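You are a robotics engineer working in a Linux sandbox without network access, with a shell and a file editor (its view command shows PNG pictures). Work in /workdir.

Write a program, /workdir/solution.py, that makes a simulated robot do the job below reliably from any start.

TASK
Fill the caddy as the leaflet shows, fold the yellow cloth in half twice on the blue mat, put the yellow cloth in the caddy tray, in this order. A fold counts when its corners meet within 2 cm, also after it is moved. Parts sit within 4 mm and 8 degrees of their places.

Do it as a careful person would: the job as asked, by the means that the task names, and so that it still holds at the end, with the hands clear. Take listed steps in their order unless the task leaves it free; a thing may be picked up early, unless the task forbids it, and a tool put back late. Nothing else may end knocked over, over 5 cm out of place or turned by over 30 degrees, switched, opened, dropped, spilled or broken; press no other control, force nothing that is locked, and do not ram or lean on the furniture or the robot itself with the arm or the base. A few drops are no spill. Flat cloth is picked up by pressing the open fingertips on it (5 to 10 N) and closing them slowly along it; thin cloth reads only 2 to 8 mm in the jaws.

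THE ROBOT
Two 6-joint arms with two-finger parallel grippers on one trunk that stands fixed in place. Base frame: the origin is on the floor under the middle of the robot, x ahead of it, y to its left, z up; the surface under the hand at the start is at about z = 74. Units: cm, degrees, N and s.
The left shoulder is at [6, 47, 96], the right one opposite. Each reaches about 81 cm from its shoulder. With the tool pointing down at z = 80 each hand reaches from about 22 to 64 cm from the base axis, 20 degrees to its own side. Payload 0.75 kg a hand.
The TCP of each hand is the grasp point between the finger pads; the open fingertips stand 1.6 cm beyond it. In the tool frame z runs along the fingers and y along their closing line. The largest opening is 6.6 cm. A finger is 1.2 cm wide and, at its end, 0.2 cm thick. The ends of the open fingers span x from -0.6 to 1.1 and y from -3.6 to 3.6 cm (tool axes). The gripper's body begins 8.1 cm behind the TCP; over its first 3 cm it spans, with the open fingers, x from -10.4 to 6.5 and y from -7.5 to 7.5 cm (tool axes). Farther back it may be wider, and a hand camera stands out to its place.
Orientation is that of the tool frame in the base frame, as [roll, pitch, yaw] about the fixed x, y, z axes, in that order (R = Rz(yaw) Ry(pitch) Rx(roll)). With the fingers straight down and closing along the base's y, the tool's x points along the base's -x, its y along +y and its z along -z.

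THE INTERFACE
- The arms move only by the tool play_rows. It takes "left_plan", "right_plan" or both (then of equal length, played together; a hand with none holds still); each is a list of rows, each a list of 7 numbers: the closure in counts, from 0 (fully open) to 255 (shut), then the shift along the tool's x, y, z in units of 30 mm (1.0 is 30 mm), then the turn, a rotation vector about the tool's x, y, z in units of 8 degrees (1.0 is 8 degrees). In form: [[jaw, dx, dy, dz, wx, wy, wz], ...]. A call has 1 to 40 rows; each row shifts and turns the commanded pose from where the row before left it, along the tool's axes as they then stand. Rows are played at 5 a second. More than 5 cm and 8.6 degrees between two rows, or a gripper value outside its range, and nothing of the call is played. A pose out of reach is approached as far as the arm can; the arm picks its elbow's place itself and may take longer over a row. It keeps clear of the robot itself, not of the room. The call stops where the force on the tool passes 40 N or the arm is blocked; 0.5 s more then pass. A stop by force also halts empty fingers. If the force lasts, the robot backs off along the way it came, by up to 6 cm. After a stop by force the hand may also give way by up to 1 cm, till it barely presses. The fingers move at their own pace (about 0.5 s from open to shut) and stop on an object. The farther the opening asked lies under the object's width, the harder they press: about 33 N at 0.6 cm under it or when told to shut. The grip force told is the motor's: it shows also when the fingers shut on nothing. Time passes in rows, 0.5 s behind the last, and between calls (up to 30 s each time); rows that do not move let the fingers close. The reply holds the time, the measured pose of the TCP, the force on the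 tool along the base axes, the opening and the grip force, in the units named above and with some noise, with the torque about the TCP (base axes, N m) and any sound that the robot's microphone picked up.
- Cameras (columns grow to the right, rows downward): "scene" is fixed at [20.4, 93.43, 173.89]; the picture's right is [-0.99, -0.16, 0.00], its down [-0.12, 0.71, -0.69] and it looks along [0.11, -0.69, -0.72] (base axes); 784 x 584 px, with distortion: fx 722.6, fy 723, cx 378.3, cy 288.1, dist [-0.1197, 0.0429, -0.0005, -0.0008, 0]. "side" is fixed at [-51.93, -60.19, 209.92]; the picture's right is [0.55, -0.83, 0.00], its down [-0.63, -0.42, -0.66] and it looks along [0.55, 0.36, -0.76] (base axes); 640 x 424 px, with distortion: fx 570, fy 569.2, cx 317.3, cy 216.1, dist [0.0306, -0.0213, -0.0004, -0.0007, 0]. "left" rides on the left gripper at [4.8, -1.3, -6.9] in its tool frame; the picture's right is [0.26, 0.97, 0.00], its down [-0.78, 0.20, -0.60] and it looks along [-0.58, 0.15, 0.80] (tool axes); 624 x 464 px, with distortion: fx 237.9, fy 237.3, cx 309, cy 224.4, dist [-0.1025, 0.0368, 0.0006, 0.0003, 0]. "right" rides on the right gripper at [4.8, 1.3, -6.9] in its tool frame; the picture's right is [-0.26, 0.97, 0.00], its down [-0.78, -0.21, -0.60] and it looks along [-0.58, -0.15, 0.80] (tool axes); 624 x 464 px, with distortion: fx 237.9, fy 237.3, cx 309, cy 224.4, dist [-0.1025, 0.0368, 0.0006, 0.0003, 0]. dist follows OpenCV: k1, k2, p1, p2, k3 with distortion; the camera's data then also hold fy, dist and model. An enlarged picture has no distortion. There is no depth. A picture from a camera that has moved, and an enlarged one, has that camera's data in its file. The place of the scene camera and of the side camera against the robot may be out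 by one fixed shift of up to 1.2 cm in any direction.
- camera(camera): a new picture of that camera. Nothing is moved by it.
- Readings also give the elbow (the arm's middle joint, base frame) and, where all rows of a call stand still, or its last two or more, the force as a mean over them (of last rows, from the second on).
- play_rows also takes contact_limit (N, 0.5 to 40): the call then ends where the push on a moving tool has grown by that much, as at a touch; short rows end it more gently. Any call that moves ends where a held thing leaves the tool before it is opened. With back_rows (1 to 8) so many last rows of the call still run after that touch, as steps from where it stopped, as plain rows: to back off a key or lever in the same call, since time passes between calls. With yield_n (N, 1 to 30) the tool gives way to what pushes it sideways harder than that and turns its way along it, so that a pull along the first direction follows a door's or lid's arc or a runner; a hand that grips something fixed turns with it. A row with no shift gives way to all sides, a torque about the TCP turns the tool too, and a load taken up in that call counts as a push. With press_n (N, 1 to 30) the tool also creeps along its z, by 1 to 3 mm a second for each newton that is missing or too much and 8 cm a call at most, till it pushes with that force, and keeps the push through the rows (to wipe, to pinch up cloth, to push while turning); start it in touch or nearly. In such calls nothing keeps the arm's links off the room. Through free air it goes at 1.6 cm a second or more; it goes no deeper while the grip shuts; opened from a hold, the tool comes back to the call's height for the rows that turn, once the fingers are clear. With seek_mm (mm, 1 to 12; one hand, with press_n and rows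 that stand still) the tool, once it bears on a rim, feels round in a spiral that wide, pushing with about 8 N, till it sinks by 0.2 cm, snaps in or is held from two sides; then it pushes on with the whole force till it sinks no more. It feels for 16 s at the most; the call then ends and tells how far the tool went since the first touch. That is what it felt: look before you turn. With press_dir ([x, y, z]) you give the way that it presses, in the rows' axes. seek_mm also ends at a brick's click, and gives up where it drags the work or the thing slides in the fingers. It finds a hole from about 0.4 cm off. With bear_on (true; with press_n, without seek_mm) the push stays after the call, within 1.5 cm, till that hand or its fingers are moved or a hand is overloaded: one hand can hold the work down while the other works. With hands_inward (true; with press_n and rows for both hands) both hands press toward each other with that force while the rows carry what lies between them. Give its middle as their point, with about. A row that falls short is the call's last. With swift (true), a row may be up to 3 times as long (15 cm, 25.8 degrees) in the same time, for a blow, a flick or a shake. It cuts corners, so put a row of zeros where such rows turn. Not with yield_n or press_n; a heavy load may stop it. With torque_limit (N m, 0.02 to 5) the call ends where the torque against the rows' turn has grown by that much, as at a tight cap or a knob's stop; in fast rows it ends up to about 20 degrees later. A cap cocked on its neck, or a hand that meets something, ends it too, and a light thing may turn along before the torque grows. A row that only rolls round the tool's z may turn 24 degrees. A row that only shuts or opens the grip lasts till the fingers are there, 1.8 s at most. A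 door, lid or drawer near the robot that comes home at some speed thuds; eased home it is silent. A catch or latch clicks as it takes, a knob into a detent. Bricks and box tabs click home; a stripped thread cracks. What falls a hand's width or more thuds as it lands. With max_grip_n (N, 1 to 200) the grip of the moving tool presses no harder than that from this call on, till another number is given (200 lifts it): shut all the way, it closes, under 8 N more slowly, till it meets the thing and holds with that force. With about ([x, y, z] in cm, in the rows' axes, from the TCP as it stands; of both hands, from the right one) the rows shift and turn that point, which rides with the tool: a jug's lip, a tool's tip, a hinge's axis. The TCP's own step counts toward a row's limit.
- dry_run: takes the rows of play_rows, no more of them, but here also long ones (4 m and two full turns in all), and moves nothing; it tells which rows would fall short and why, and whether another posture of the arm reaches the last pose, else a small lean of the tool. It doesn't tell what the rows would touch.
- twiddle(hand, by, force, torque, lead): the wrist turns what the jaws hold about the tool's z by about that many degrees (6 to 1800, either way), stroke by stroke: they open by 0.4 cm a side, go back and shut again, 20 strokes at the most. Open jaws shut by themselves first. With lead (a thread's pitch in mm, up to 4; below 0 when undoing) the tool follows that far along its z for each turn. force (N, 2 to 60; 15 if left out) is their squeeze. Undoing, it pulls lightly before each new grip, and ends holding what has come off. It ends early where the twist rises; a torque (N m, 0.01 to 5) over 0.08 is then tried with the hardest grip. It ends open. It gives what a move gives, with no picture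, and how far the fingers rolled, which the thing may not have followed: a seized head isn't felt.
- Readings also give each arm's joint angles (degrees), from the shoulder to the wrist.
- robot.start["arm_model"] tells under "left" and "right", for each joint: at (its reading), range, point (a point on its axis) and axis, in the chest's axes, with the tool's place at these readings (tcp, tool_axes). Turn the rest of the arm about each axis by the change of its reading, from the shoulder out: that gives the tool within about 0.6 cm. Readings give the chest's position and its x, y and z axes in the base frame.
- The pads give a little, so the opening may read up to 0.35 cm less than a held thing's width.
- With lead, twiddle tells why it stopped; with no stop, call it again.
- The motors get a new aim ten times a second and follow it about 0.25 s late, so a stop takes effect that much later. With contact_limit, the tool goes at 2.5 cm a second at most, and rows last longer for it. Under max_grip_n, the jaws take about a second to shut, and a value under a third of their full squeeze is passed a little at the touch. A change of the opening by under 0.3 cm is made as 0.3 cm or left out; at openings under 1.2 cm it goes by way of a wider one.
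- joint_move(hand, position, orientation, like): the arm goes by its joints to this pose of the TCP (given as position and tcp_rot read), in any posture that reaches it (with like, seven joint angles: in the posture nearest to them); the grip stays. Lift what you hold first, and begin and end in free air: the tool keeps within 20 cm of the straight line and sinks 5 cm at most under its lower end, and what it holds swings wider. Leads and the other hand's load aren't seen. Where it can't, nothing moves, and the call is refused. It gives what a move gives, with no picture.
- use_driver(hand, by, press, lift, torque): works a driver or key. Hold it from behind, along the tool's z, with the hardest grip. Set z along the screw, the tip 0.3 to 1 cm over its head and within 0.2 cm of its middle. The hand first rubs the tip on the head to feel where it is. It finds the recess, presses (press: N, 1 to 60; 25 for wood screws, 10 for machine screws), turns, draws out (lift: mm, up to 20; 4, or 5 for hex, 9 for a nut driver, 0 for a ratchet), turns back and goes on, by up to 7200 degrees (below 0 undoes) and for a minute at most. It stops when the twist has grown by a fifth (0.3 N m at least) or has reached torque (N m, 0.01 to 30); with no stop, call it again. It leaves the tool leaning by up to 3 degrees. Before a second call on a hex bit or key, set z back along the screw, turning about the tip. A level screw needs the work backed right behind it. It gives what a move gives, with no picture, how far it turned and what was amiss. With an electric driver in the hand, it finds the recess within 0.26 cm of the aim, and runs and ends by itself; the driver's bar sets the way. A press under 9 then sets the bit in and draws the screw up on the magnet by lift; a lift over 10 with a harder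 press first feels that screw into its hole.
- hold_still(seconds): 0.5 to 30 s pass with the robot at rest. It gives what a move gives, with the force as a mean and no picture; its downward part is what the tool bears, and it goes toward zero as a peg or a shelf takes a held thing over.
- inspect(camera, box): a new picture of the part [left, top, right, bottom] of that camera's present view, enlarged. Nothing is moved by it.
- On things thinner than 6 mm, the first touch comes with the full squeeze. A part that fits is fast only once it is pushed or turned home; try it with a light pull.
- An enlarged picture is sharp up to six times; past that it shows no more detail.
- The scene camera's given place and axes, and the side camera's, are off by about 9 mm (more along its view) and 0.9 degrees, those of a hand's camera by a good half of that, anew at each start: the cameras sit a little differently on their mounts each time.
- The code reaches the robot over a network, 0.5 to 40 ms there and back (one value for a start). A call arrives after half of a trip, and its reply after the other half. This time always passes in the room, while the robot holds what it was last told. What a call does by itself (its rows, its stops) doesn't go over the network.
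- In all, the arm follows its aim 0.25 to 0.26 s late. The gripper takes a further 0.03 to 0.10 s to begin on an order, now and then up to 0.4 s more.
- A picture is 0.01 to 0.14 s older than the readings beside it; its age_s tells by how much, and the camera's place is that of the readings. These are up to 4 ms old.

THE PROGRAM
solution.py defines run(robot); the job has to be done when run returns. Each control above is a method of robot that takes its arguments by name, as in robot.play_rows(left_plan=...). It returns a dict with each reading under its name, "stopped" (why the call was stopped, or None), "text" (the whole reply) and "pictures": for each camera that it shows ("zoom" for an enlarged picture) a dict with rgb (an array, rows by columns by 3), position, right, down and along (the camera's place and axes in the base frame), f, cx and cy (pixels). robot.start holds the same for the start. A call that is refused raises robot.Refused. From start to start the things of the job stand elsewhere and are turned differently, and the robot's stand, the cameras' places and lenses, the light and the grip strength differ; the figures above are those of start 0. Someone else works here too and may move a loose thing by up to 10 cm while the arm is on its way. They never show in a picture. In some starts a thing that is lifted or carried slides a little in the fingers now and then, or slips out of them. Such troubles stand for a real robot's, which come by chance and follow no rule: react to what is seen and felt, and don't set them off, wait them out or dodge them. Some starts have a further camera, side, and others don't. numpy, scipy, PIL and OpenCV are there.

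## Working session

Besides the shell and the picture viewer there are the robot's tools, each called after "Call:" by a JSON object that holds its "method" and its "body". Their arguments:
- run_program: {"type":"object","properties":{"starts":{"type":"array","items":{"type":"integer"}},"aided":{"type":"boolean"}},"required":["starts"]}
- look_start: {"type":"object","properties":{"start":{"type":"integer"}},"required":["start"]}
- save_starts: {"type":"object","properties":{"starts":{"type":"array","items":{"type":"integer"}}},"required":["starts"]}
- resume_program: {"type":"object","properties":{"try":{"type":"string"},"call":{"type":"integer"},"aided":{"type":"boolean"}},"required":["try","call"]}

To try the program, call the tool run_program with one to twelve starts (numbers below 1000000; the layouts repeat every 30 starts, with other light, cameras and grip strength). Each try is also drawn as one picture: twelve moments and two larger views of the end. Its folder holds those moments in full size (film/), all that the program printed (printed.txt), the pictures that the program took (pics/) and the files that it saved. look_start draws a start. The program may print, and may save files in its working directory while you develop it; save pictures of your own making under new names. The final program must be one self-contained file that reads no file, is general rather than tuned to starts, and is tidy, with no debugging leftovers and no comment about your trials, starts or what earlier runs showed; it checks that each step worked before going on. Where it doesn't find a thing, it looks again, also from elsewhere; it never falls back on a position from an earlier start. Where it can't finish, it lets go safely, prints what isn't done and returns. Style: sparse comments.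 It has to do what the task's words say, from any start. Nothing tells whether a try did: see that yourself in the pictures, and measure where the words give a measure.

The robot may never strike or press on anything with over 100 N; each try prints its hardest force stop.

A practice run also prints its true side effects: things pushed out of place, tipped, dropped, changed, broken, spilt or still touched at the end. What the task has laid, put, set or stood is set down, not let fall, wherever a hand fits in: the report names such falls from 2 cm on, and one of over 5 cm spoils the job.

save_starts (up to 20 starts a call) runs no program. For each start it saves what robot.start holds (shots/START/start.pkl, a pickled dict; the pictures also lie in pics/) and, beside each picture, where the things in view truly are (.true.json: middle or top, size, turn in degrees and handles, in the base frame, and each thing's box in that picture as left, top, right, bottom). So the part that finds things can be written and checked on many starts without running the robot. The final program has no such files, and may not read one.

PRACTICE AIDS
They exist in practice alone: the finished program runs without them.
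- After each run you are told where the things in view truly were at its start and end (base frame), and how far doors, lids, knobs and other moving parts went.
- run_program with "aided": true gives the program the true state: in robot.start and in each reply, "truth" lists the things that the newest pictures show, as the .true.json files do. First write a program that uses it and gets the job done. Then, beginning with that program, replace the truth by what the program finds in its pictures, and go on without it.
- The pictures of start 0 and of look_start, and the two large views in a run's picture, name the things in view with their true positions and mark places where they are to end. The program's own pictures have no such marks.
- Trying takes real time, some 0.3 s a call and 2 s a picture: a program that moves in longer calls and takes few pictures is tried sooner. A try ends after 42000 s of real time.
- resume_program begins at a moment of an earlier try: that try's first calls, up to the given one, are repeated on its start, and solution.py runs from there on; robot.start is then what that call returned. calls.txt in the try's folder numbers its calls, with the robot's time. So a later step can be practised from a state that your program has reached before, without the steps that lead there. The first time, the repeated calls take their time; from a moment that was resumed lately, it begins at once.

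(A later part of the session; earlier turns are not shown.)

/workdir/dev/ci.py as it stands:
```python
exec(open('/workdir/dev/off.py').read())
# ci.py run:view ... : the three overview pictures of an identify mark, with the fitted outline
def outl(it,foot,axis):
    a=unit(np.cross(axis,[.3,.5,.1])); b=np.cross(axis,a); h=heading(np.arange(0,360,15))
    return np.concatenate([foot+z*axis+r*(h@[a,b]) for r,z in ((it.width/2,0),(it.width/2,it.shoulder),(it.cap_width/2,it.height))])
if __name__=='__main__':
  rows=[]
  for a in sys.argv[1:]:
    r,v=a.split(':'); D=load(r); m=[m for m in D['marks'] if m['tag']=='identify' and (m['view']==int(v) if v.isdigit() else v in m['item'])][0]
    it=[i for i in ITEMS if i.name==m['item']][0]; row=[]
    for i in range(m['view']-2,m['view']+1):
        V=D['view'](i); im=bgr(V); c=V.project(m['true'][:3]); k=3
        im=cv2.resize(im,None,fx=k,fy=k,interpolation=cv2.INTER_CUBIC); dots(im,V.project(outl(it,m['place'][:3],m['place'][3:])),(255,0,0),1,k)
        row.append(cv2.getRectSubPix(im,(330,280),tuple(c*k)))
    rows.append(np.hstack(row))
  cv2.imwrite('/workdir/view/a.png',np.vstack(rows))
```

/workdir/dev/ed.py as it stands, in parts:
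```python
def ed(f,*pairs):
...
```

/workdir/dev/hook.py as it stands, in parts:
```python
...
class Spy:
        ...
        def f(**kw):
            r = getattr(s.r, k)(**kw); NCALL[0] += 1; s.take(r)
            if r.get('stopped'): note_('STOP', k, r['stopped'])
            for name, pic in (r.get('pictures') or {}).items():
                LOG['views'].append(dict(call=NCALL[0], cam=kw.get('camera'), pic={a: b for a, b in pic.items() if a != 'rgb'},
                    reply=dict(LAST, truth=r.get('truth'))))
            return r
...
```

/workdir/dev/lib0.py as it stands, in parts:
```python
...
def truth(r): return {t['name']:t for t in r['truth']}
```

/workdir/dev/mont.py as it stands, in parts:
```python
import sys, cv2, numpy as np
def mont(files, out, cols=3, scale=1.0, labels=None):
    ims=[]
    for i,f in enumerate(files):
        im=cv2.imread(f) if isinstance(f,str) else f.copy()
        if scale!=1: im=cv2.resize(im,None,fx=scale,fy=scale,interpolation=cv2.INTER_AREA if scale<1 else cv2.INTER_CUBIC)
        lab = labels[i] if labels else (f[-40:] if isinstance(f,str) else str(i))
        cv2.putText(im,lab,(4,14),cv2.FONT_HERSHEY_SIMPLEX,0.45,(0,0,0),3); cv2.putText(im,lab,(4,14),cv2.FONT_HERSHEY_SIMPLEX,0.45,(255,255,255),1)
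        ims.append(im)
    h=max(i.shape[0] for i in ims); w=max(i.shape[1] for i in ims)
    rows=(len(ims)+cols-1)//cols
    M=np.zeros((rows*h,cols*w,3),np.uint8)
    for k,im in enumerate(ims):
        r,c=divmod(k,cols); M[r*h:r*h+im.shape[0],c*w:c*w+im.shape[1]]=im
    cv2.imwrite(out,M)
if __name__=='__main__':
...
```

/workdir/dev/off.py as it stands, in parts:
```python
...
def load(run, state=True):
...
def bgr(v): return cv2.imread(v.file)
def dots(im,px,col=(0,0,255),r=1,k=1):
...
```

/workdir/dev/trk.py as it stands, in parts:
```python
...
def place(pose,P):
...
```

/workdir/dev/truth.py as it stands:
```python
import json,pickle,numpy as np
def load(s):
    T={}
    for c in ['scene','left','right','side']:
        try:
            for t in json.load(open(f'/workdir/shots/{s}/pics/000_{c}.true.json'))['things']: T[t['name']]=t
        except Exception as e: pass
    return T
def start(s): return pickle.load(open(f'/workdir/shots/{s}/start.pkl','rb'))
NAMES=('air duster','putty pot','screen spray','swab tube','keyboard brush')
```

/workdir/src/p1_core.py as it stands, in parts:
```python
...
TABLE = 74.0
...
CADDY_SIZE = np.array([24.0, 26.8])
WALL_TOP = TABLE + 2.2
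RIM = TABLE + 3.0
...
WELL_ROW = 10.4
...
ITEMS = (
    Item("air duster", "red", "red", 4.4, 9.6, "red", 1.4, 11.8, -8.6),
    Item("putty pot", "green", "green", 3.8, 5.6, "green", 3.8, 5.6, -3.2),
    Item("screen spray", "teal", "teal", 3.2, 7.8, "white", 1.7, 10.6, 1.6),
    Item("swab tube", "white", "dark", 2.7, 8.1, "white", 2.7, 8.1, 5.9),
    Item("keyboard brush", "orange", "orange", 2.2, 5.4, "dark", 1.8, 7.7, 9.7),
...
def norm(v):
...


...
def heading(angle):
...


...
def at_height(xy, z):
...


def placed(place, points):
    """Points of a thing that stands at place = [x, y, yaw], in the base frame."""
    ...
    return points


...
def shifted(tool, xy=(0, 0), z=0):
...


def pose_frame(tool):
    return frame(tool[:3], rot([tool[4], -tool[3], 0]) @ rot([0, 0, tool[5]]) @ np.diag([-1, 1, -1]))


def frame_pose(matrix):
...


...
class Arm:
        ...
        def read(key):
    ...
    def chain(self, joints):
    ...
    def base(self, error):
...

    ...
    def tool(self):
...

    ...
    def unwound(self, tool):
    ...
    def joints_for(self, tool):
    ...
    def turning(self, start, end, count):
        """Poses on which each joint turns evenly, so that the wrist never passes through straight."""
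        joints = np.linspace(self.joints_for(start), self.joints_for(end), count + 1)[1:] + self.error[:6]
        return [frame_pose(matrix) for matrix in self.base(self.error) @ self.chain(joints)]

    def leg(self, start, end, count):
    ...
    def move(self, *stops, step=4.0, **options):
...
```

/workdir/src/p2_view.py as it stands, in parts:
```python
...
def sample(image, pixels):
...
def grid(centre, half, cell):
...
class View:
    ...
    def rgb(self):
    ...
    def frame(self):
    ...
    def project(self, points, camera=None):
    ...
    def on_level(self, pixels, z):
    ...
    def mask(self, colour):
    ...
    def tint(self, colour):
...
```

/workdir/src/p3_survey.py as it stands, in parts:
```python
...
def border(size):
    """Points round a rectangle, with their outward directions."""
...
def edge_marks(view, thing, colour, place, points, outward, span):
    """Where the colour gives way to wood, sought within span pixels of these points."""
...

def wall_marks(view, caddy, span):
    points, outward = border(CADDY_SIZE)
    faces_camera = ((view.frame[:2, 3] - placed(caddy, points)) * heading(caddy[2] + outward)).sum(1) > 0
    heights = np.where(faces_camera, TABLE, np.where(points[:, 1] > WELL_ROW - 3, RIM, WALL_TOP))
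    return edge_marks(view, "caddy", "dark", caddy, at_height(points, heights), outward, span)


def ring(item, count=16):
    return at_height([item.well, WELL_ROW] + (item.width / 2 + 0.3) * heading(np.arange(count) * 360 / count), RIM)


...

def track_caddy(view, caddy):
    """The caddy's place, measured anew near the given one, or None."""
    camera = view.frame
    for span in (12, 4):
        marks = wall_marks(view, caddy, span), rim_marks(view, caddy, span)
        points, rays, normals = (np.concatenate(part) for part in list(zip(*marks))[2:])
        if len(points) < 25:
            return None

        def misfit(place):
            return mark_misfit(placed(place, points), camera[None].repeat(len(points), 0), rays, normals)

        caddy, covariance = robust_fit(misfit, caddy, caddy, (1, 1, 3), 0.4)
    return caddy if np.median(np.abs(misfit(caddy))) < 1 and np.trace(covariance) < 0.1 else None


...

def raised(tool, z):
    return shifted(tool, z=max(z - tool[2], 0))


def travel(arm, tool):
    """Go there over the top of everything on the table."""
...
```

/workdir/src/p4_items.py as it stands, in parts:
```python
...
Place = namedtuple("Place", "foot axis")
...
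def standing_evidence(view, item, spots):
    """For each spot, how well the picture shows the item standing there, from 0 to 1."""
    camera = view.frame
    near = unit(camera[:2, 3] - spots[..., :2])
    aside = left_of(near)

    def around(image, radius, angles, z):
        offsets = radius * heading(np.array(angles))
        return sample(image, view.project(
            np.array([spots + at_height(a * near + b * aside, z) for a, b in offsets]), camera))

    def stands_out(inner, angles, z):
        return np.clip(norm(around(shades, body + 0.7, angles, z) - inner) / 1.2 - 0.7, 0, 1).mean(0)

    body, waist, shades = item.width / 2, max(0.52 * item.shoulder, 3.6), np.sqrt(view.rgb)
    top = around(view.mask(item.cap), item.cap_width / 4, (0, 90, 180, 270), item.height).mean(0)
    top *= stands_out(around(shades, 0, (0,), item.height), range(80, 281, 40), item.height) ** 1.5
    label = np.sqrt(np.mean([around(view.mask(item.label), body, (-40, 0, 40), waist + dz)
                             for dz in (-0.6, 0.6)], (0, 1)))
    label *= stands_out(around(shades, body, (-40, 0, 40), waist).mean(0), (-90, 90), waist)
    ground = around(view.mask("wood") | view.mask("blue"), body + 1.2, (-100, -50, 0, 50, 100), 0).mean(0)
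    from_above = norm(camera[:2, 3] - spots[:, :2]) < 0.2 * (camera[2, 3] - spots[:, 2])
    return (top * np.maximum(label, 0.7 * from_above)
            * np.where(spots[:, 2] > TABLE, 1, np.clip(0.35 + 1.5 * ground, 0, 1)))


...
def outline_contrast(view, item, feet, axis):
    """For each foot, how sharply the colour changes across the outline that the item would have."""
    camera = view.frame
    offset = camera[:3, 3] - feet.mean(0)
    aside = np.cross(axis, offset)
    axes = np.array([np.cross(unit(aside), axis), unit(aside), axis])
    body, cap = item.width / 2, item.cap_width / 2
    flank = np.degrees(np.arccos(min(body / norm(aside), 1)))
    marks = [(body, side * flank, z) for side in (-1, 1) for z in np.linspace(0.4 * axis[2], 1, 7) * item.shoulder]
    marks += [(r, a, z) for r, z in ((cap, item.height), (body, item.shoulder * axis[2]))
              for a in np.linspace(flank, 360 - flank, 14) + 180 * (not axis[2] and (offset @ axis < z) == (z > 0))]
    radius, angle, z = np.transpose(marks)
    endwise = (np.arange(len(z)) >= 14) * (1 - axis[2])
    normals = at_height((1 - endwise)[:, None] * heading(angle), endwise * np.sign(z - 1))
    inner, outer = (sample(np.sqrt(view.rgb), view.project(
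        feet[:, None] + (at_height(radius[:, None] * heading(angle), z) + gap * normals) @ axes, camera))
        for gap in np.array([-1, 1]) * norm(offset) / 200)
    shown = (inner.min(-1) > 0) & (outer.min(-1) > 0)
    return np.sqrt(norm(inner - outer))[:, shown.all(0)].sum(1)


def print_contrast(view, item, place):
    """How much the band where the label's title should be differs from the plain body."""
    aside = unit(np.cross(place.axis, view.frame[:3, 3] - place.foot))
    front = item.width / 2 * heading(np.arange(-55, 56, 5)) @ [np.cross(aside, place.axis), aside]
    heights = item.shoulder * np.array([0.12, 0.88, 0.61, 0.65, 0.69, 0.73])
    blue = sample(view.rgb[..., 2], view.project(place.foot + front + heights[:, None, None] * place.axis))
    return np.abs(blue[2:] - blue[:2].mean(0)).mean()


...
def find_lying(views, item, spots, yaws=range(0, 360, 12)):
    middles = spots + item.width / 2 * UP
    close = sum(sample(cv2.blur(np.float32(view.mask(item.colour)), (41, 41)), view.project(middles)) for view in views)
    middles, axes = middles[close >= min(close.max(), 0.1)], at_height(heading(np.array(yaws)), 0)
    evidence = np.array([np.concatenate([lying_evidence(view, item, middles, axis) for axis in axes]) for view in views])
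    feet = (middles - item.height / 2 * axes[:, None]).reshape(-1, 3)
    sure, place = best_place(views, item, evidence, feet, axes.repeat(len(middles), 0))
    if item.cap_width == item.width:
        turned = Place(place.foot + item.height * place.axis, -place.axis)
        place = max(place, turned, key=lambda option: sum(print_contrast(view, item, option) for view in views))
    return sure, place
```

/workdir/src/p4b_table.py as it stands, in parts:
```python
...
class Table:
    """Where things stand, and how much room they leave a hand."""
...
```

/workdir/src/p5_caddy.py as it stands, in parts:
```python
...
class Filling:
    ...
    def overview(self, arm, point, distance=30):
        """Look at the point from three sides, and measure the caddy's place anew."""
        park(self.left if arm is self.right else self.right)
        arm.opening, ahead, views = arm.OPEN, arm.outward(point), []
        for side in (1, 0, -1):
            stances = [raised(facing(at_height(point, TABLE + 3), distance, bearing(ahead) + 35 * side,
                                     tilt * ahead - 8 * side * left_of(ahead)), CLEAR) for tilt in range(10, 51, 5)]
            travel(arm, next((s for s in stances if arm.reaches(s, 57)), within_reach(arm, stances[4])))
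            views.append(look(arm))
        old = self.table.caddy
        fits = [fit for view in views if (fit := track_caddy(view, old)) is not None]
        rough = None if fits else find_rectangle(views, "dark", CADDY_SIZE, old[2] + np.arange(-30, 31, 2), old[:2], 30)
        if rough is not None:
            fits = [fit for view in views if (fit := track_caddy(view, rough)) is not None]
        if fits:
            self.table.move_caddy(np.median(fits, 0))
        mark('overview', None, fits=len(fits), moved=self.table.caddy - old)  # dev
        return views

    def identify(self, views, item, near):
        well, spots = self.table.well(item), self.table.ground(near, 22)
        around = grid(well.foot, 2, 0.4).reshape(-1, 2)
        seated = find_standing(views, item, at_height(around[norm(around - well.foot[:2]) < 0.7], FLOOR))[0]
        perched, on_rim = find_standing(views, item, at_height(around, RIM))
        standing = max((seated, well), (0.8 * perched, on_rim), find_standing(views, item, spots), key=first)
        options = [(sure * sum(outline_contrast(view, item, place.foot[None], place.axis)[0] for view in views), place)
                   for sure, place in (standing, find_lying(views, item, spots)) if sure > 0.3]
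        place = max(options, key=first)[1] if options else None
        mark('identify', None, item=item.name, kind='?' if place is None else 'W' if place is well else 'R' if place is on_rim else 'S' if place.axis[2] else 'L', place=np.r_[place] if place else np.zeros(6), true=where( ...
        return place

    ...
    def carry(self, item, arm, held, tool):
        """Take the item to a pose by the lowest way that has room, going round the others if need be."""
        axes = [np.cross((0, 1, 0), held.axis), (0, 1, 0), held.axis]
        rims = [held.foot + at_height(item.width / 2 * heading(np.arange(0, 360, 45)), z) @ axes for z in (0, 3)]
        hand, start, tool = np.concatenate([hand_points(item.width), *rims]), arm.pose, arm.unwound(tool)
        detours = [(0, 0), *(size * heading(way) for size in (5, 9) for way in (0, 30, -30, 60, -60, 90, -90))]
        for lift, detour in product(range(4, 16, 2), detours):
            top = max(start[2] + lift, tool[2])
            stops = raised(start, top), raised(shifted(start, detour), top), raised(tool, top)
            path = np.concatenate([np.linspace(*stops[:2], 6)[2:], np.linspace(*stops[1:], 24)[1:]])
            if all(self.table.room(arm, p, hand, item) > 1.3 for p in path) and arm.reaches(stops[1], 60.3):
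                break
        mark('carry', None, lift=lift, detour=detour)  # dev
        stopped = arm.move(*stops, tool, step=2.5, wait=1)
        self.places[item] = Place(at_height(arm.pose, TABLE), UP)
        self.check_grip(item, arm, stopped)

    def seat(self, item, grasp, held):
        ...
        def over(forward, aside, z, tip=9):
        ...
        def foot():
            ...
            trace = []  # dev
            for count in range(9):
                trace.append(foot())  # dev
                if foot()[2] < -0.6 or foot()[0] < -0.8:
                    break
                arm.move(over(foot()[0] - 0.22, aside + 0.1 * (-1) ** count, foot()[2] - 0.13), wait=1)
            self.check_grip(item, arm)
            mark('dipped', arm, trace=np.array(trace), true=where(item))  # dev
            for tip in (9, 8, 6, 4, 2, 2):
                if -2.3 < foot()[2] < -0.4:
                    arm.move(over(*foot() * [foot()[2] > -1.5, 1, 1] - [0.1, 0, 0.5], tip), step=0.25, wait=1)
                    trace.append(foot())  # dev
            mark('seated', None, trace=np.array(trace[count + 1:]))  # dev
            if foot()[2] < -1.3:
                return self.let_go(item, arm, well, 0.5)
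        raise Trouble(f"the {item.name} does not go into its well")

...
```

View /workdir/view/b.png

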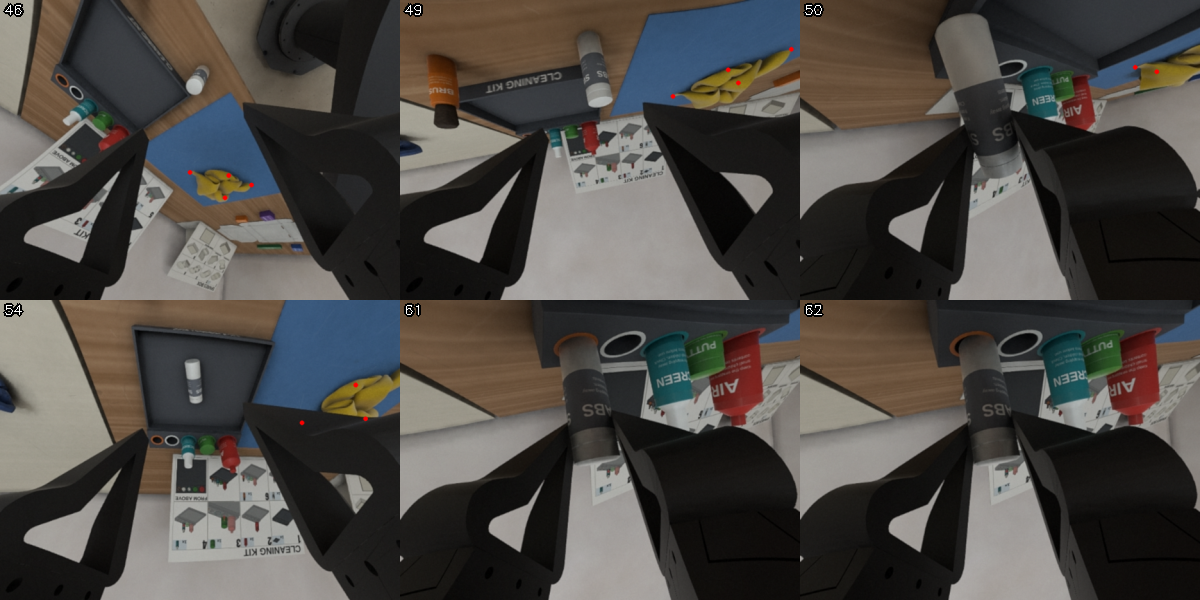

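View /workdir/view/a.png

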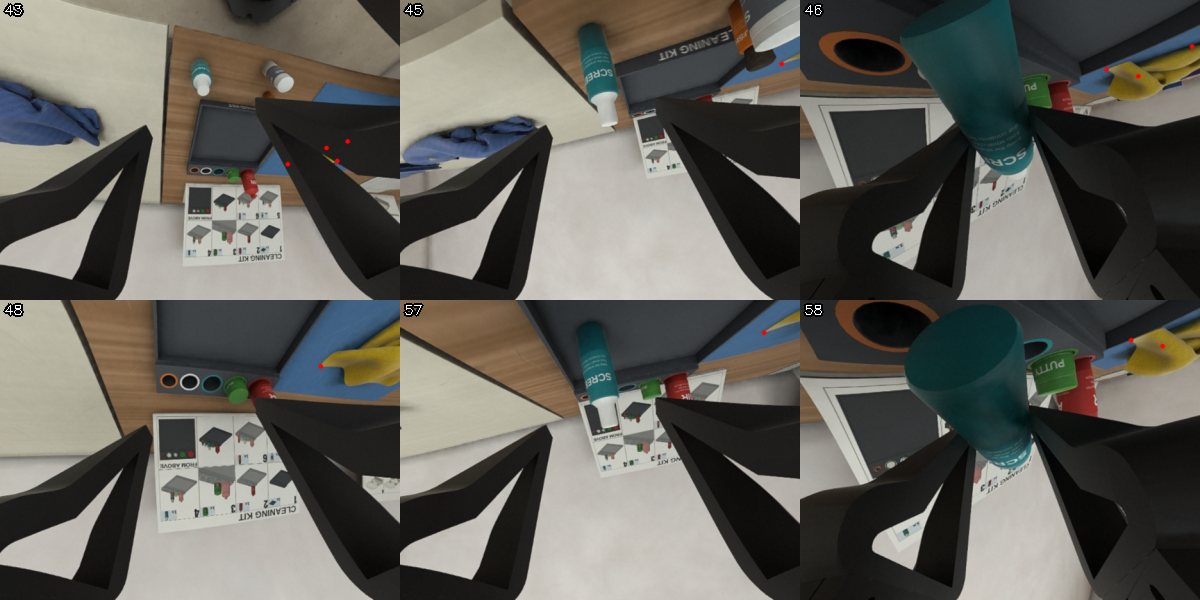

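```bash
cd /workdir; sed -n 150,166p runs/057_start36/calls.txt | cut -c1-200; cat > /tmp/a.py <<'E'
exec(open('/workdir/dev/off.py').read())
def mark(*a,**k): pass
for r in ('057_start31','057_start36'):
    D=load(r); cad=D['state']['caddy'].copy()
    for m in D['marks']:
        if m['tag']=='overview':
            cad=cad+m['moved']; T={t['name']:t for t in D['views'][m['view']]['reply']['truth']}; c=T.get('caddy')
            if c: print(r[-2:],m['view'],m['fits'],cad-np.r_[c['centre'][:2],c['yaw']],end=';')
    print()
D=load('057_start36'); R=D['arms']['right']
ms=[m for m in D['marks'] if m['tag'] in('carry','dipped')]
for a,b in zip(ms,ms[1:]):
    if a['tag']=='carry' and b['tag']=='dipped':
        p,q=R.unwound(frame_pose(a['right']['tool'])),R.unwound(frame_pose(b['right']['tool'])); q[2]+=2.3; p[2]=max(p[2]+a['lift'],q[2])
        print(a['call'],p,q,R.joints_for(p),R.joints_for(q)); print(np.array(R.leg(p,q,12))[:,2])
E
python3 /tmp/a.py
```

```text
150 229.9 s play_rows
151 230.0 s camera
152 233.9 s play_rows
153 234.0 s camera
154 235.8 s play_rows
155 236.7 s play_rows
156 239.0 s play_rows
157 240.3 s play_rows
158 245.5 s play_rows
159 246.4 s play_rows
160 247.4 s play_rows
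161 248.3 s play_rows
162 250.1 s play_rows
163 251.0 s play_rows
164 251.9 s play_rows
165 252.9 s play_rows
166 252.9 s camera
31 24 3 [0.23 0.16 0.07];31 29 3 [ 0.16  0.2  -0.49];31 32 3 [ 0.17  0.14 -0.33];31 37 3 [0.16 0.15 0.08];31 40 3 [0.18 0.13 0.11];31 45 3 [ 0.19  0.19 -0.2 ];31 48 3 [ 0.18  0.17 -0.21];31 55 3 [ 1.16 -3.55  0.18];31 59 1 [ 1.13 -3.53  0.37];31 66 1 [ 1.05 -3.56  0.1 ];31 73 2 [ 0.91 -3.58  0.58];31 80 2 [ 1.14 -3.71  0.05];31 87 1 [ 1.08 -3.45 -0.2 ];31 94 1 [ 0.93 -3.54  0.46];
36 23 3 [-0.1  -0.4   0.02];36 28 3 [-0.06 -0.33 -0.13];36 31 3 [-0.08 -0.43 -0.01];36 35 3 [-0.05 -0.35 -0.05];36 41 3 [ 0.   -0.4  -0.45];36 44 3 [-0.03 -0.48 -0.36];36 49 3 [ 0.87 -3.68  0.06];36 52 3 [ 0.86 -4.05  0.16];36 56 3 [ 0.91 -4.03  0.02];36 61 1 [ 33.74 -27.47  -0.19];
57 [ 29.74 -48.24 109.82  -0.02   1.4   -0.04] [ 29.74 -48.24 108.12  -0.02   1.4   -0.04] [ -4.67 -22.19 105.11   3.4   96.6   -7.22] [ -4.66 -22.5  108.62   3.39  93.4   -7.3 ]
[109.68 109.54 109.39 109.25 109.11 108.97 108.83 108.69 108.54 108.4  108.26 108.12]
110 [48.6  -8.05 87.08 26.11 49.76 61.91] [60.88  0.94 84.08 30.78 57.21 61.56] [  34.57   31.29  101.74  105.62   22.44 -124.05] [ 34.38  61.43  53.69  85.72  23.71 -98.74]
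[86.83 86.58 86.33 86.08 85.83 85.58 85.33 85.08 84.83 84.58 84.33 84.08]
157 [ 35.72 -21.83  84.38  47.72   8.78  10.19] [61.79 -3.55 84.38 20.59 52.6  68.08] [  56.01   13.44  137.94 -102.75   33.41  138.45] [ 29.09  60.22  50.17  62.49  36.4  -81.91]
[83.62 82.59 81.38 80.14 79.02 78.16 77.71 77.79 78.48 79.83 81.82 84.38]
212 [49.84 -8.72 84.49 52.35 19.91 20.78] [63.98 -4.16 84.49 25.97 59.48 66.48] [  48.53   35.42  100.39 -107.26   23.85  123.9 ] [ 27.11  63.16  49.16  79.15  35.   -96.89]
[83.32 81.91 80.39 78.9  77.63 76.73 76.36 76.62 77.59 79.27 81.61 84.49]
```

```bash
cd /workdir; cat dev/ed.py; cat > dev/ie.py <<'E'
exec(open('/workdir/dev/off.py').read())
# ie.py RUNGLOB [item]: replay identify at every identify mark; error against truth less the run's calibration shift
def mark(*a,**k): OUT.update(k)
def where(i): return None
OUT={}; E={}
for run in sorted(sum((glob.glob('/workdir/runs/'+g) for g in sys.argv[1].split(',')),[])):
    if not os.path.exists(run+'/log.pkl'): continue
    D=load(run.split('/')[-1])
    if 'state' not in D: continue
    cad=D['state']['caddy'].copy(); shift=None; s=''
    T=Table.__new__(Table); T.left,T.right=D['arms']['left'],D['arms']['right']; T.places={}; F=Filling(T)
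    for m in D['marks']:
        if m['tag']=='overview':
            cad=cad+m['moved']; c={t['name']:t for t in D['views'][m['view']]['reply']['truth']}.get('caddy')
            if shift is None and c: shift=np.r_[cad[:2]-c['centre'][:2],0]
        if m['tag']=='identify' and shift is not None and (len(sys.argv)<3 or sys.argv[2] in m['item']):
            it=[i for i in ITEMS if i.name==m['item']][0]; T.caddy=cad
            V=[D['view'](i) for i in range(m['view']-2,m['view']+1)]
            if it.name not in V[1].truth or c and norm(cad[:2]-c['centre'][:2]-shift[:2])>1: continue
            p=F.identify(V,it,V[1].on_level(V[1].size*[.5,.25],77))
            e=np.full(3,9.) if p is None else p.foot+p.axis*it.height/2-m['true'][:3]-shift
            E.setdefault((it.name,OUT['kind']),[]).append(norm(e[:2]))
            if norm(e)>.4: s+=' %s:%s v%d %.1f(t%d)'%(it.name[-4:],OUT['kind'],m['view'],norm(e),m['true'][3])
    if s: print(run.split('/')[-1],s)
for k,v in sorted(E.items()): print(k,len(v),'med %.2f'%np.median(v),'90%% %.2f'%np.percentile(v,90))
E
time python3 dev/ie.py '05[1-7]*' brush
```

```text
def ed(f,*pairs):
    f='/workdir/'+f; s=open(f).read()
    for a,b in zip(pairs[::2],pairs[1::2]):
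        if isinstance(a,tuple):
            i=s.index(a[0]); j=s.index(a[1],i) if a[1] else len(s); s=s[:i]+b+s[j:]
        else:
            assert s.count(a)==1,(s.count(a),a); s=s.replace(a,b)
    open(f,'w').write(s)
053_start1  rush:L v101 0.8(t76) rush:L v105 0.9(t76) rush:L v109 0.9(t76) rush:L v113 0.8(t76) rush:L v117 0.8(t76) rush:L v121 0.9(t76) rush:L v125 0.8(t76)
057_start30  rush:S v60 6.4(t0)
057_start32  rush:L v64 1.5(t117) rush:L v69 1.6(t64) rush:L v73 2.4(t90) rush:L v81 2.6(t90) rush:L v85 2.4(t90)
057_start37  rush:S v55 0.8(t0)
057_start40  rush:S v55 0.8(t0)
057_start41  rush:S v56 8.3(t0)
057_start43  rush:S v57 0.9(t0)
057_start44  rush:S v55 9.3(t0)
057_start45  rush:S v55 1.0(t0)
('keyboard brush', 'L') 16 med 0.27 90% 2.40
('keyboard brush', 'S') 24 med 0.19 90% 4.75
('keyboard brush', 'W') 12 med 0.13 90% 0.21
real	0m38.051s
user	0m37.591s
sys	0m0.179s
```

```bash
cd /workdir; cat > /tmp/a.py <<'E'
__name__='x'
exec(open('/workdir/dev/ci.py').read())
rows=[]
for r,v in (('057_start30',60),('057_start41',56),('057_start33',63),('057_start32',77)):
    D=load(r); m=[m for m in D['marks'] if m['tag']=='identify' and m['view']==v][0]; it=ITEMS[4]
    V=D['view'](v-1); im=bgr(V); k=2; im=cv2.resize(im,None,fx=k,fy=k,interpolation=cv2.INTER_CUBIC)
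    dots(im,V.project(outl(it,m['place'][:3],m['place'][3:])),(255,0,0),1,k)
    cv2.drawContours(im,[c*k for c in cv2.findContours(np.uint8(V.mask('orange')),cv2.RETR_LIST,cv2.CHAIN_APPROX_NONE)[0]],-1,(0,255,0),1)
    rows.append(cv2.getRectSubPix(im,(600,400),tuple(V.project((m['true'][:3]+m['place'][:3])/2)*k)))
cv2.imwrite('/workdir/view/a.png',np.vstack([np.hstack(rows[:2]),np.hstack(rows[2:])]))
E
python3 /tmp/a.py
```

```text
(no output)
```

View /workdir/view/a.png

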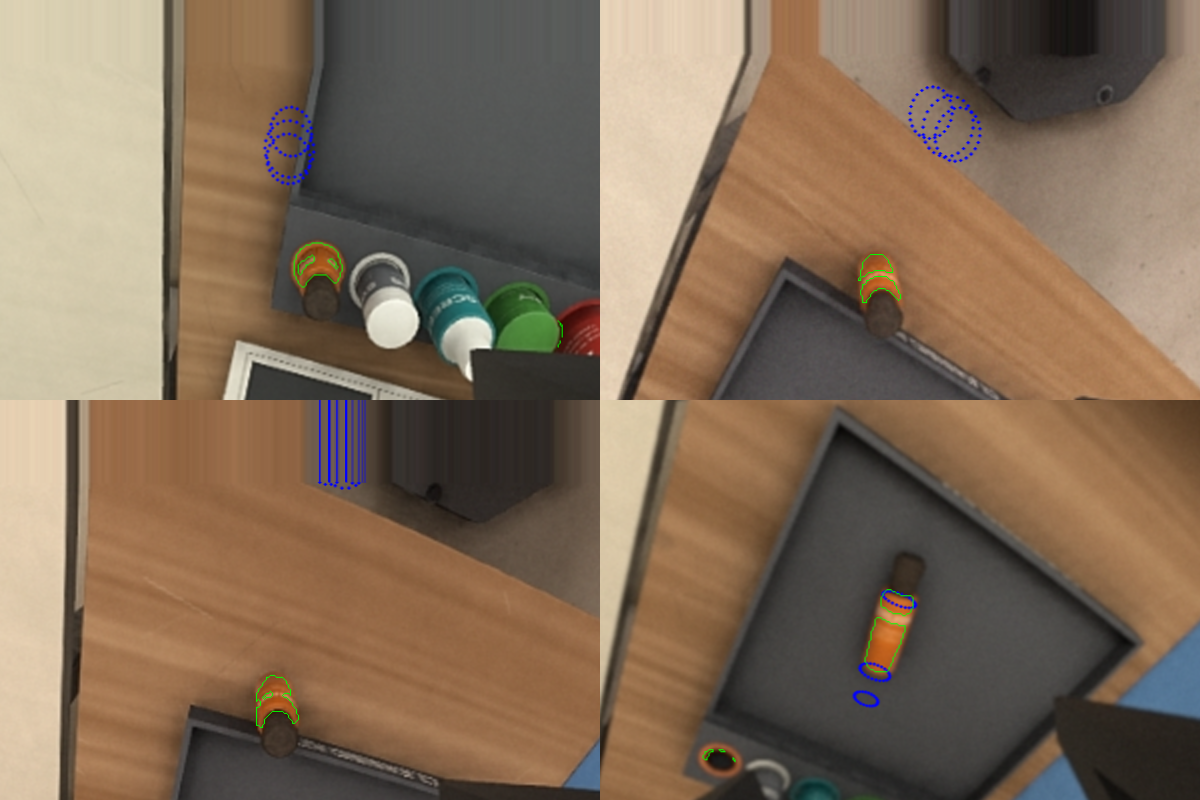

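```bash
cd /workdir; cat > /tmp/e.py <<'E'
import sys; sys.path.insert(0,'dev')
from ed import ed
ed('src/p4_items.py',
"""    top *= stands_out(around(shades, 0, (0,), item.height), range(80, 281, 40), item.height) ** 1.5
""","""    if item.cap != "dark":
        top *= stands_out(around(shades, 0, (0,), item.height), range(80, 281, 40), item.height) ** 1.5
""",
"np.maximum(label, 0.7 * from_above)","np.maximum(label, 0.7 * from_above * (item.cap != \"dark\"))",
"""    radius, angle, z = np.transpose(marks)
""","""    if axis[2]:
        marks += [(r, a, z) for r, z in ((cap, item.shoulder), (body, 0)) for a in np.linspace(-flank, flank, 14)]
    radius, angle, z = np.transpose(marks)
""",
"""    if item.cap_width == item.width:
        turned = Place(place.foot + item.height * place.axis, -place.axis)""",
"""    if item.cap_width == item.width or item.cap == "dark":
        turned = Place(place.foot + item.shoulder * place.axis, -place.axis)""")
E
python3 /tmp/e.py; (python3 dev/ie.py '05[1-6]*,057_start3*' > /tmp/o1 &  python3 dev/ie.py '057_start4*' > /tmp/o2; wait); cat /tmp/o1 /tmp/o2
```

```text
053_start1  rush:S v101 2.0(t76) rush:S v105 2.2(t76) rush:S v109 2.1(t76) rush:S v113 2.1(t76) rush:S v117 2.3(t76) rush:S v121 2.2(t76) rush:S v125 2.1(t76)
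054_start38  rush:S v65 3.1(t90)
054_start39  pray:L v47 1.1(t79)
054_start42  ster:S v28 5.8(t90) ster:S v32 5.3(t90) ster:S v36 5.4(t90) ster:S v40 5.4(t90) ster:S v44 5.3(t90) ster:S v48 5.3(t90) ster:S v52 5.5(t90)
054_start58  rush:S v78 3.8(t90)
057_start32  rush:S v64 3.8(t117) rush:S v69 3.0(t64) rush:S v73 3.3(t90) rush:S v77 3.0(t90) rush:S v81 3.3(t90) rush:S v85 3.4(t90) rush:S v89 2.8(t90)
057_start33  ster:S v23 0.5(t0)
057_start36  ster:S v23 0.5(t0)
057_start37  ster:S v23 0.6(t0)
('air duster', 'L') 3 med 0.07 90% 0.09
('air duster', 'S') 26 med 0.25 90% 3.89
('air duster', 'W') 12 med 0.15 90% 0.19
('keyboard brush', 'S') 28 med 0.67 90% 2.14
('keyboard brush', 'W') 7 med 0.20 90% 0.23
('putty pot', 'S') 19 med 0.09 90% 0.24
('putty pot', 'W') 12 med 0.13 90% 0.18
('screen spray', 'L') 10 med 0.07 90% 0.22
('screen spray', 'S') 12 med 0.13 90% 0.26
('screen spray', 'W') 11 med 0.09 90% 0.11
('swab tube', 'L') 9 med 0.11 90% 0.13
('swab tube', 'S') 10 med 0.11 90% 0.26
('swab tube', 'W') 8 med 0.11 90% 0.16
057_start43  ster:S v23 0.4(t0)
057_start45  ster:S v23 0.7(t0) pray:S v39 0.5(t0)
057_start47  ster:S v23 0.5(t0)
('air duster', 'S') 6 med 0.42 90% 0.61
('air duster', 'W') 6 med 0.12 90% 0.22
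('keyboard brush', 'S') 11 med 0.14 90% 0.27
('keyboard brush', 'W') 6 med 0.12 90% 0.17
('putty pot', 'S') 7 med 0.14 90% 0.27
('putty pot', 'W') 6 med 0.15 90% 0.17
('screen spray', 'S') 6 med 0.14 90% 0.35
('screen spray', 'W') 6 med 0.08 90% 0.12
('swab tube', 'S') 6 med 0.13 90% 0.35
('swab tube', 'W') 6 med 0.12 90% 0.17
```

```bash
cd /workdir; cat > /tmp/e.py <<'E'
import sys; sys.path.insert(0,'dev')
from ed import ed
ed('src/p4_items.py',"[:, shown.all(0)].sum(1)","[:, shown.all(0)].sum(1) / len(z)",
"""    if item.cap != "dark":
        top *= stands_out(around(shades, 0, (0,), item.height), range(80, 281, 40), item.height) ** 1.5
""","""    top *= np.maximum(stands_out(around(shades, 0, (0,), item.height), range(80, 281, 40), item.height) ** 1.5,
                      0.6 * (item.cap == "dark"))
""")
ed('dev/ie.py',"%.1f(t%d)'%(it.name[-4:],OUT['kind'],m['view'],norm(e),m['true'][3])","%.1f(t%d,was %.1f)'%(it.name[-4:],OUT['kind'],m['view'],norm(e),m['true'][3],norm(m['place'][:3]+m['place'][3:]*it.height/2-m['true'][:3]-shift))")
E
python3 /tmp/e.py; (python3 dev/ie.py '05[1-6]*' > /tmp/o1 &  python3 dev/ie.py '057*' > /tmp/o2; wait); cat /tmp/o1 /tmp/o2 | grep -v "^('[ps]"
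```

```text
053_start1  rush:L v101 0.8(t76,was 0.8) rush:L v105 0.9(t76,was 0.9) rush:L v109 0.9(t76,was 0.9) rush:L v113 0.8(t76,was 0.9) rush:L v117 0.8(t76,was 0.8) rush:L v121 0.9(t76,was 0.9) rush:L v125 0.8(t76,was 0.8)
054_start39  pray:L v47 1.1(t79,was 1.1)
('air duster', 'L') 10 med 0.09 90% 0.23
('air duster', 'S') 13 med 0.09 90% 0.19
('air duster', 'W') 6 med 0.11 90% 0.21
('keyboard brush', 'L') 9 med 0.16 90% 0.33
('keyboard brush', 'S') 6 med 0.07 90% 0.19
('keyboard brush', 'W') 3 med 0.05 90% 0.17
057_start32  rush:L v64 2.6(t117,was 1.5) rush:L v69 1.6(t64,was 1.6) rush:L v81 2.6(t90,was 2.6)
057_start33  ster:S v23 0.5(t0,was 0.2)
057_start36  ster:S v23 0.5(t0,was 0.2)
057_start37  ster:S v23 0.6(t0,was 0.2)
057_start43  ster:S v23 0.4(t0,was 0.1)
057_start45  ster:S v23 0.7(t0,was 0.4) pray:S v39 0.5(t0,was 0.5) rush:S v55 0.4(t0,was 0.9)
057_start47  ster:S v23 0.5(t0,was 0.2)
('air duster', 'S') 12 med 0.42 90% 0.59
('air duster', 'W') 12 med 0.15 90% 0.22
('keyboard brush', 'L') 7 med 0.14 90% 2.37
('keyboard brush', 'S') 17 med 0.16 90% 0.29
('keyboard brush', 'W') 10 med 0.16 90% 0.23
```

```bash
cd /workdir; cat > /tmp/e.py <<'E'
import sys; sys.path.insert(0,'dev')
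from ed import ed
ed('src/p4_items.py',"    if axis[2]:\n        marks +=","    if axis[2] and item.cap == \"dark\":\n        marks +=")
E
python3 /tmp/e.py; cat > /tmp/a.py <<'E'
exec(open('/workdir/dev/off.py').read())
for r in ('053_start1','054_start38','054_start58','057_start32'):
    D=load(r); it=ITEMS[4]
    for m in D['marks']:
        if m['tag']=='identify' and m['kind']=='L' and 'brush' in m['item']:
            V=[D['view'](i) for i in range(m['view']-2,m['view']+1)]
            p=Place(m['place'][:3],m['place'][3:]); q=Place(p.foot+5.4*p.axis,-p.axis)
            if norm(q.foot+3.85*q.axis-m['true'][:3])<norm(p.foot+3.85*p.axis-m['true'][:3]): p,q=q,p
            def warm(o): return sum(np.diff(sample(np.log(v.rgb[...,0]/v.rgb[...,2]+.01),v.project(o.foot+np.array([[8.6,9,9.4],[6.2,6.6,7]])[...,None]*o.axis)).mean(1))[0] for v in V)
            def w2(o): return sum(sample(v.tint('orange'),v.project(o.foot+np.array([6.2,6.6,7])[...,None]*o.axis)).mean() for v in V)
            print(r,m['view'],np.array([[sum(print_contrast(v,it,o) for v in V),sum(outline_contrast(v,it,o.foot[None],o.axis)[0] for v in V),warm(o),w2(o)] for o in (p,q)]).T.ravel())
E
python3 /tmp/a.py
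```

```text
Traceback (most recent call last):
  File "/tmp/a.py", line 5, in <module>
    if m['tag']=='identify' and m['kind']=='L' and 'brush' in m['item']:
                                ~^^^^^^^^
KeyError: 'kind'
```

```bash
cd /workdir; sed -i "s/m\['kind'\]=='L'/m['place'][5]==0/" /tmp/a.py; python3 /tmp/a.py
```

```text
053_start1 101 [98.62 13.12  5.06  3.6  -0.67  0.38 53.03 30.4 ]
053_start1 105 [100.8   11.81   4.85   3.65  -0.64   0.21  55.99  18.32]
053_start1 109 [99.35 13.81  4.83  3.54 -0.62  0.34 54.67 23.67]
053_start1 113 [95.83 14.4   4.86  3.61 -0.62  0.26 51.01 19.32]
053_start1 117 [93.54 13.17  4.83  3.5  -0.52  0.18 59.17 13.93]
053_start1 121 [97.93 14.23  4.81  3.64 -0.59  0.25 56.87 16.75]
053_start1 125 [87.15 13.78  4.74  3.4  -0.49  0.15 56.4  11.46]
054_start38 65 [45.61  8.41  4.6   4.21  1.45  0.04 48.54 -1.97]
054_start58 78 [59.12 13.05  4.24  4.19  1.64  0.22 81.33 12.16]
057_start32 64 [ 30.05  40.76   5.68   3.79   0.67   1.19  48.57 112.63]
057_start32 69 [83.45 21.81  4.89  3.32 -4.24  0.02 43.94 91.08]
057_start32 73 [61.    5.64  4.8   3.98  1.22  0.09 46.02  6.57]
057_start32 77 [36.85 81.11  3.6   3.48  1.25  0.05 43.38  4.56]
057_start32 81 [29.81 73.5   3.71  3.55  1.25  0.07 44.59  5.85]
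057_start32 85 [43.89 14.14  4.41  3.89  1.22  0.06 43.1   5.36]
057_start32 89 [60.75  8.58  4.57  4.18  1.35  0.03 45.75  5.65]
```

```bash
cd /workdir; cat > /tmp/e.py <<'E'
import sys; sys.path.insert(0,'dev')
from ed import ed
ed('src/p4_items.py',("    if item.cap_width == item.width or item.cap",None),
"""    ways = place, Place(place.foot + item.shoulder * place.axis, -place.axis)
    if item.cap_width == item.width:
        place = max(ways, key=lambda way: sum(print_contrast(view, item, way) for view in views))
    elif item.cap == "dark":
        place = max(ways, key=lambda way: sharpness(views, item, way))
    return sure, place
""",
"def print_contrast(","""def sharpness(views, item, place):
    return sum(outline_contrast(view, item, place.foot[None], place.axis)[0] for view in views)


def print_contrast(""")
ed('src/p5_caddy.py',"""[(sure * sum(outline_contrast(view, item, place.foot[None], place.axis)[0] for view in views), place)""","""[(sure * sharpness(views, item, place), place)""",
("        old = self.table.caddy\n","        if fits:"),"""        old = self.table.caddy  # dev
        rough = seek_caddy(views, self.table.caddy)
        fits = [fit for view in views if (fit := track_caddy(view, rough)) is not None]
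""",
"np.concatenate([np.linspace(*stops[:2], 6)[2:], np.linspace(*stops[1:], 24)[1:]])","arm.leg(*stops[:2], 5)[1:] + arm.leg(*stops[1:], 23)",
"for lift, detour in product(range(4, 16, 2), detours):","for lift, detour in product(range(4, 20, 2), detours):",
"""            for tip in (9, 8, 6, 4, 2, 2):
                if -2.3 < foot()[2] < -0.4:
                    arm.move(over(*foot() * [foot()[2] > -1.5, 1, 1] - [0.1, 0, 0.5], tip), step=0.25, wait=1)
""","""            wall = max(foot()[0], -0.5)
            for tip in (9, 8, 6, 4, 2, 2, 2):
                _, y, z = foot()
                if -2.3 < z < -0.4:
                    arm.move(over(wall * (z > -1.5) - 0.1, y, z - 0.5, tip), step=0.25, wait=1)
""")
ed('src/p3_survey.py',"def track_caddy(",'''def seek_caddy(views, near):
    """Rough place of the caddy from its dark outline on the wood, in case it has been moved."""
    spots, (points, outward) = grid(near, 13, 1.0).reshape(-1, 1, 2), border(CADDY_SIZE)
    options = []
    for yaw in near[2] + np.arange(-28, 29, 4):
        inner, outer = (at_height(spots + placed(np.array([0, 0, yaw]), (points + gap * heading(outward))[::3]), TABLE + 1.2)
                        for gap in (-1, 1))
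        score = sum((sample(view.mask("dark"), view.project(inner)) * sample(view.mask("wood"), view.project(outer))).sum(1)
                    for view in views)
        options.append((score.max(), *spots[score.argmax(), 0], yaw))
    return np.array(max(options)[1:])


def track_caddy(''')
ed('src/p1_core.py',"""        return [frame_pose(matrix) for matrix in self.base(self.error) @ self.chain(joints)]""",
"""        return [raised(frame_pose(matrix), min(start[2], end[2])) for matrix in self.base(self.error) @ self.chain(joints)]""",
"def pose_frame(","""def raised(tool, z):
    return shifted(tool, z=max(z - tool[2], 0))


def pose_frame(""")
ed('src/p3_survey.py',"""def raised(tool, z):
    return shifted(tool, z=max(z - tool[2], 0))


""","")
E
python3 /tmp/e.py; cat > dev/te.py <<'E'
exec(open('/workdir/dev/off.py').read())
import time
for run in sorted(sum((glob.glob('/workdir/runs/'+g) for g in sys.argv[1].split(',')),[])):
    D=load(run.split('/')[-1]); cad=D['state']['caddy'].copy(); shift=None; s=''
    for m in D['marks']:
        if m['tag']=='overview':
            V=[D['view'](i) for i in range(m['view']-2,m['view']+1)]; c=V[1].truth.get('caddy'); t=time.time()
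            rough=seek_caddy(V,cad); t=time.time()-t; fits=[f for v in V if (f:=track_caddy(v,rough)) is not None]
            if fits: cad=np.median(fits,0)
            if shift is None: shift=cad[:2]-c['centre'][:2]
            s+=' %d:%.1f/%.1f'%(len(fits),norm(rough[:2]-c['centre'][:2]-shift),norm(cad[:2]-c['centre'][:2]-shift))
    print(run[-2:],s,'%.1fs'%t)
E
python3 dev/te.py '057_start3[1267],057_start4[14]'
```

```text
31  3:1.5/0.0 3:2.2/0.1 3:0.1/0.1 3:1.6/0.1 3:0.1/0.1 3:2.5/0.1 3:0.1/0.1 3:0.7/0.1 3:1.5/0.1 3:1.0/0.1 3:0.7/0.1 3:0.4/0.1 3:2.6/0.1 3:2.6/0.1 0.2s
32  3:0.0/0.0 3:1.6/0.1 3:0.1/0.2 3:1.1/0.1 3:0.1/0.1 3:0.1/0.1 3:1.3/0.1 3:0.1/0.1 3:1.9/0.1 3:1.4/0.1 3:0.5/0.1 3:2.0/0.1 3:1.0/0.1 3:0.1/0.1 3:0.9/0.1 3:1.0/0.0 3:1.0/0.0 0.2s
36  3:0.1/0.0 3:2.4/0.1 3:0.9/0.0 3:1.0/0.1 3:1.8/0.1 3:0.1/0.1 3:2.2/0.1 3:1.3/0.1 3:1.1/0.1 3:3.2/0.1 0.2sTraceback (most recent call last):
  File "/workdir/dev/te.py", line 11, in <module>
    s+=' %d:%.1f/%.1f'%(len(fits),norm(rough[:2]-c['centre'][:2]-shift),norm(cad[:2]-c['centre'][:2]-shift))
                                                 ~^^^^^^^^^^
TypeError: 'NoneType' object is not subscriptable
```

```bash
cd /workdir; cat > /tmp/e.py <<'E'
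import sys; sys.path.insert(0,'dev')
from ed import ed
ed('src/p3_survey.py',("    options = []\n    for yaw in near[2]","def track_caddy("),'''    places, scores = [], []
    for yaw in near[2] + np.arange(-28, 29, 2):
        inner, outer = (at_height(spots + placed(np.array([0, 0, yaw]), (points + gap * heading(outward))[::3]), TABLE + 1.2)
                        for gap in (-1, 1))
        places += list(at_height(spots[:, 0], yaw))
        scores += list(sum(sample(view.mask("dark"), view.project(inner)) * sample(view.mask("wood"), view.project(outer))
                           for view in views).sum(1))
    return np.average(places, 0, np.array(scores) >= 0.9 * max(scores))


''')
ed('dev/te.py',"c=V[1].truth.get('caddy');","c=V[1].truth.get('caddy') or c;")
E
python3 /tmp/e.py; python3 dev/te.py '057_start3[1267],057_start4[14]'
```

```text
31  3:0.7/0.0 3:2.2/0.1 3:0.6/0.1 3:2.2/0.1 3:0.3/0.1 3:1.9/0.0 3:0.5/0.1 3:0.5/0.1 3:1.4/0.1 3:2.0/0.1 3:1.3/0.1 3:0.5/0.1 3:1.8/0.1 3:2.2/0.1 0.4s
32  3:0.2/0.0 3:1.6/0.1 3:0.9/0.2 3:1.1/0.1 3:0.4/0.1 3:0.4/0.1 3:1.4/0.1 3:0.5/0.1 3:1.8/0.1 3:0.6/0.1 3:1.3/0.1 3:1.7/0.1 3:0.0/0.1 3:0.4/0.1 3:0.4/0.1 3:0.1/0.0 3:0.1/0.0 0.4s
36  3:0.5/0.0 3:2.4/0.1 3:0.5/0.0 3:1.0/0.1 3:1.8/0.1 3:0.3/0.1 3:2.2/0.1 3:0.7/0.1 3:1.1/0.1 3:2.5/0.1 0.4s
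37  3:0.5/0.0 3:1.7/0.0 3:0.7/0.1 3:1.7/0.1 3:0.9/0.1 3:1.8/0.1 3:0.1/0.1 3:2.2/0.0 3:0.5/0.0 3:0.1/0.1 3:2.4/0.3 0.3s
41  3:2.8/0.0 3:2.5/0.1 3:0.6/0.1 3:2.0/0.0 3:0.8/0.0 3:2.0/0.1 3:0.9/0.1 3:2.1/0.1 3:0.6/0.1 3:0.8/0.1 3:2.3/0.0 0.3s
44  3:0.4/0.0 3:1.7/0.0 3:0.6/0.1 3:1.5/0.0 3:0.6/0.1 3:1.5/0.1 3:1.0/0.1 3:2.0/0.1 3:0.5/0.1 3:0.2/0.1 3:1.9/0.1 0.3s
```

```bash
cd /workdir; cat > /tmp/e.py <<'E'
import sys; sys.path.insert(0,'dev')
from ed import ed
ed('src/p3_survey.py',("    spots, (points, outward) = grid(near, 13","def track_caddy("),'''    spots, yaws = at_height(grid(near, 13, 1.0).reshape(-1, 1, 2), 0), near[2] + np.arange(-28, 29, 2)
    scores = np.zeros((len(yaws), len(spots)))
    for view, (row, yaw) in product(views, enumerate(yaws)):
        points, outward = silhouette(view, near)
        gap = at_height(heading(outward), 0)
        dark, wood = (sample(view.mask(colour), view.project(spots + placed(np.array([0, 0, yaw]), line[::3])))
                      for colour, line in (("dark", points - gap), ("wood", points + gap)))
        scores[row] += (dark * wood).sum(1)
    rows, columns = np.nonzero(scores >= 0.9 * scores.max())
    return at_height(spots[columns, 0], yaws[rows]).mean(0)


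''',("def wall_marks(","def ring("),'''def silhouette(view, caddy):
    points, outward = border(CADDY_SIZE)
    faces_camera = ((view.frame[:2, 3] - placed(caddy, points)) * heading(caddy[2] + outward)).sum(1) > 0
    return at_height(points, np.where(faces_camera, TABLE, np.where(points[:, 1] > WELL_ROW - 3, RIM, WALL_TOP))), outward


def wall_marks(view, caddy, span):
    return edge_marks(view, "caddy", "dark", caddy, *silhouette(view, caddy), span)


''')
E
python3 /tmp/e.py; python3 dev/te.py '057_start3[16],057_start41'
```

```text
31  3:0.1/0.0 3:0.6/0.1 3:0.3/0.1 3:0.3/0.1 3:0.3/0.1 3:0.6/0.1 3:0.1/0.1 3:0.4/0.1 3:0.3/0.1 3:0.5/0.1 3:0.3/0.1 3:0.4/0.1 3:0.7/0.1 3:0.8/0.1 0.4s
36  3:0.1/0.0 3:1.2/0.1 3:0.7/0.0 3:1.0/0.1 3:0.8/0.1 3:0.8/0.1 3:1.2/0.1 3:0.1/0.1 3:0.5/0.1 3:1.1/0.1 0.4s
41  3:0.6/0.0 3:0.5/0.1 3:0.3/0.1 3:0.5/0.0 3:0.2/0.0 3:0.5/0.1 3:0.6/0.1 3:1.0/0.1 3:0.3/0.1 3:0.1/0.1 3:1.5/0.0 0.4s
```

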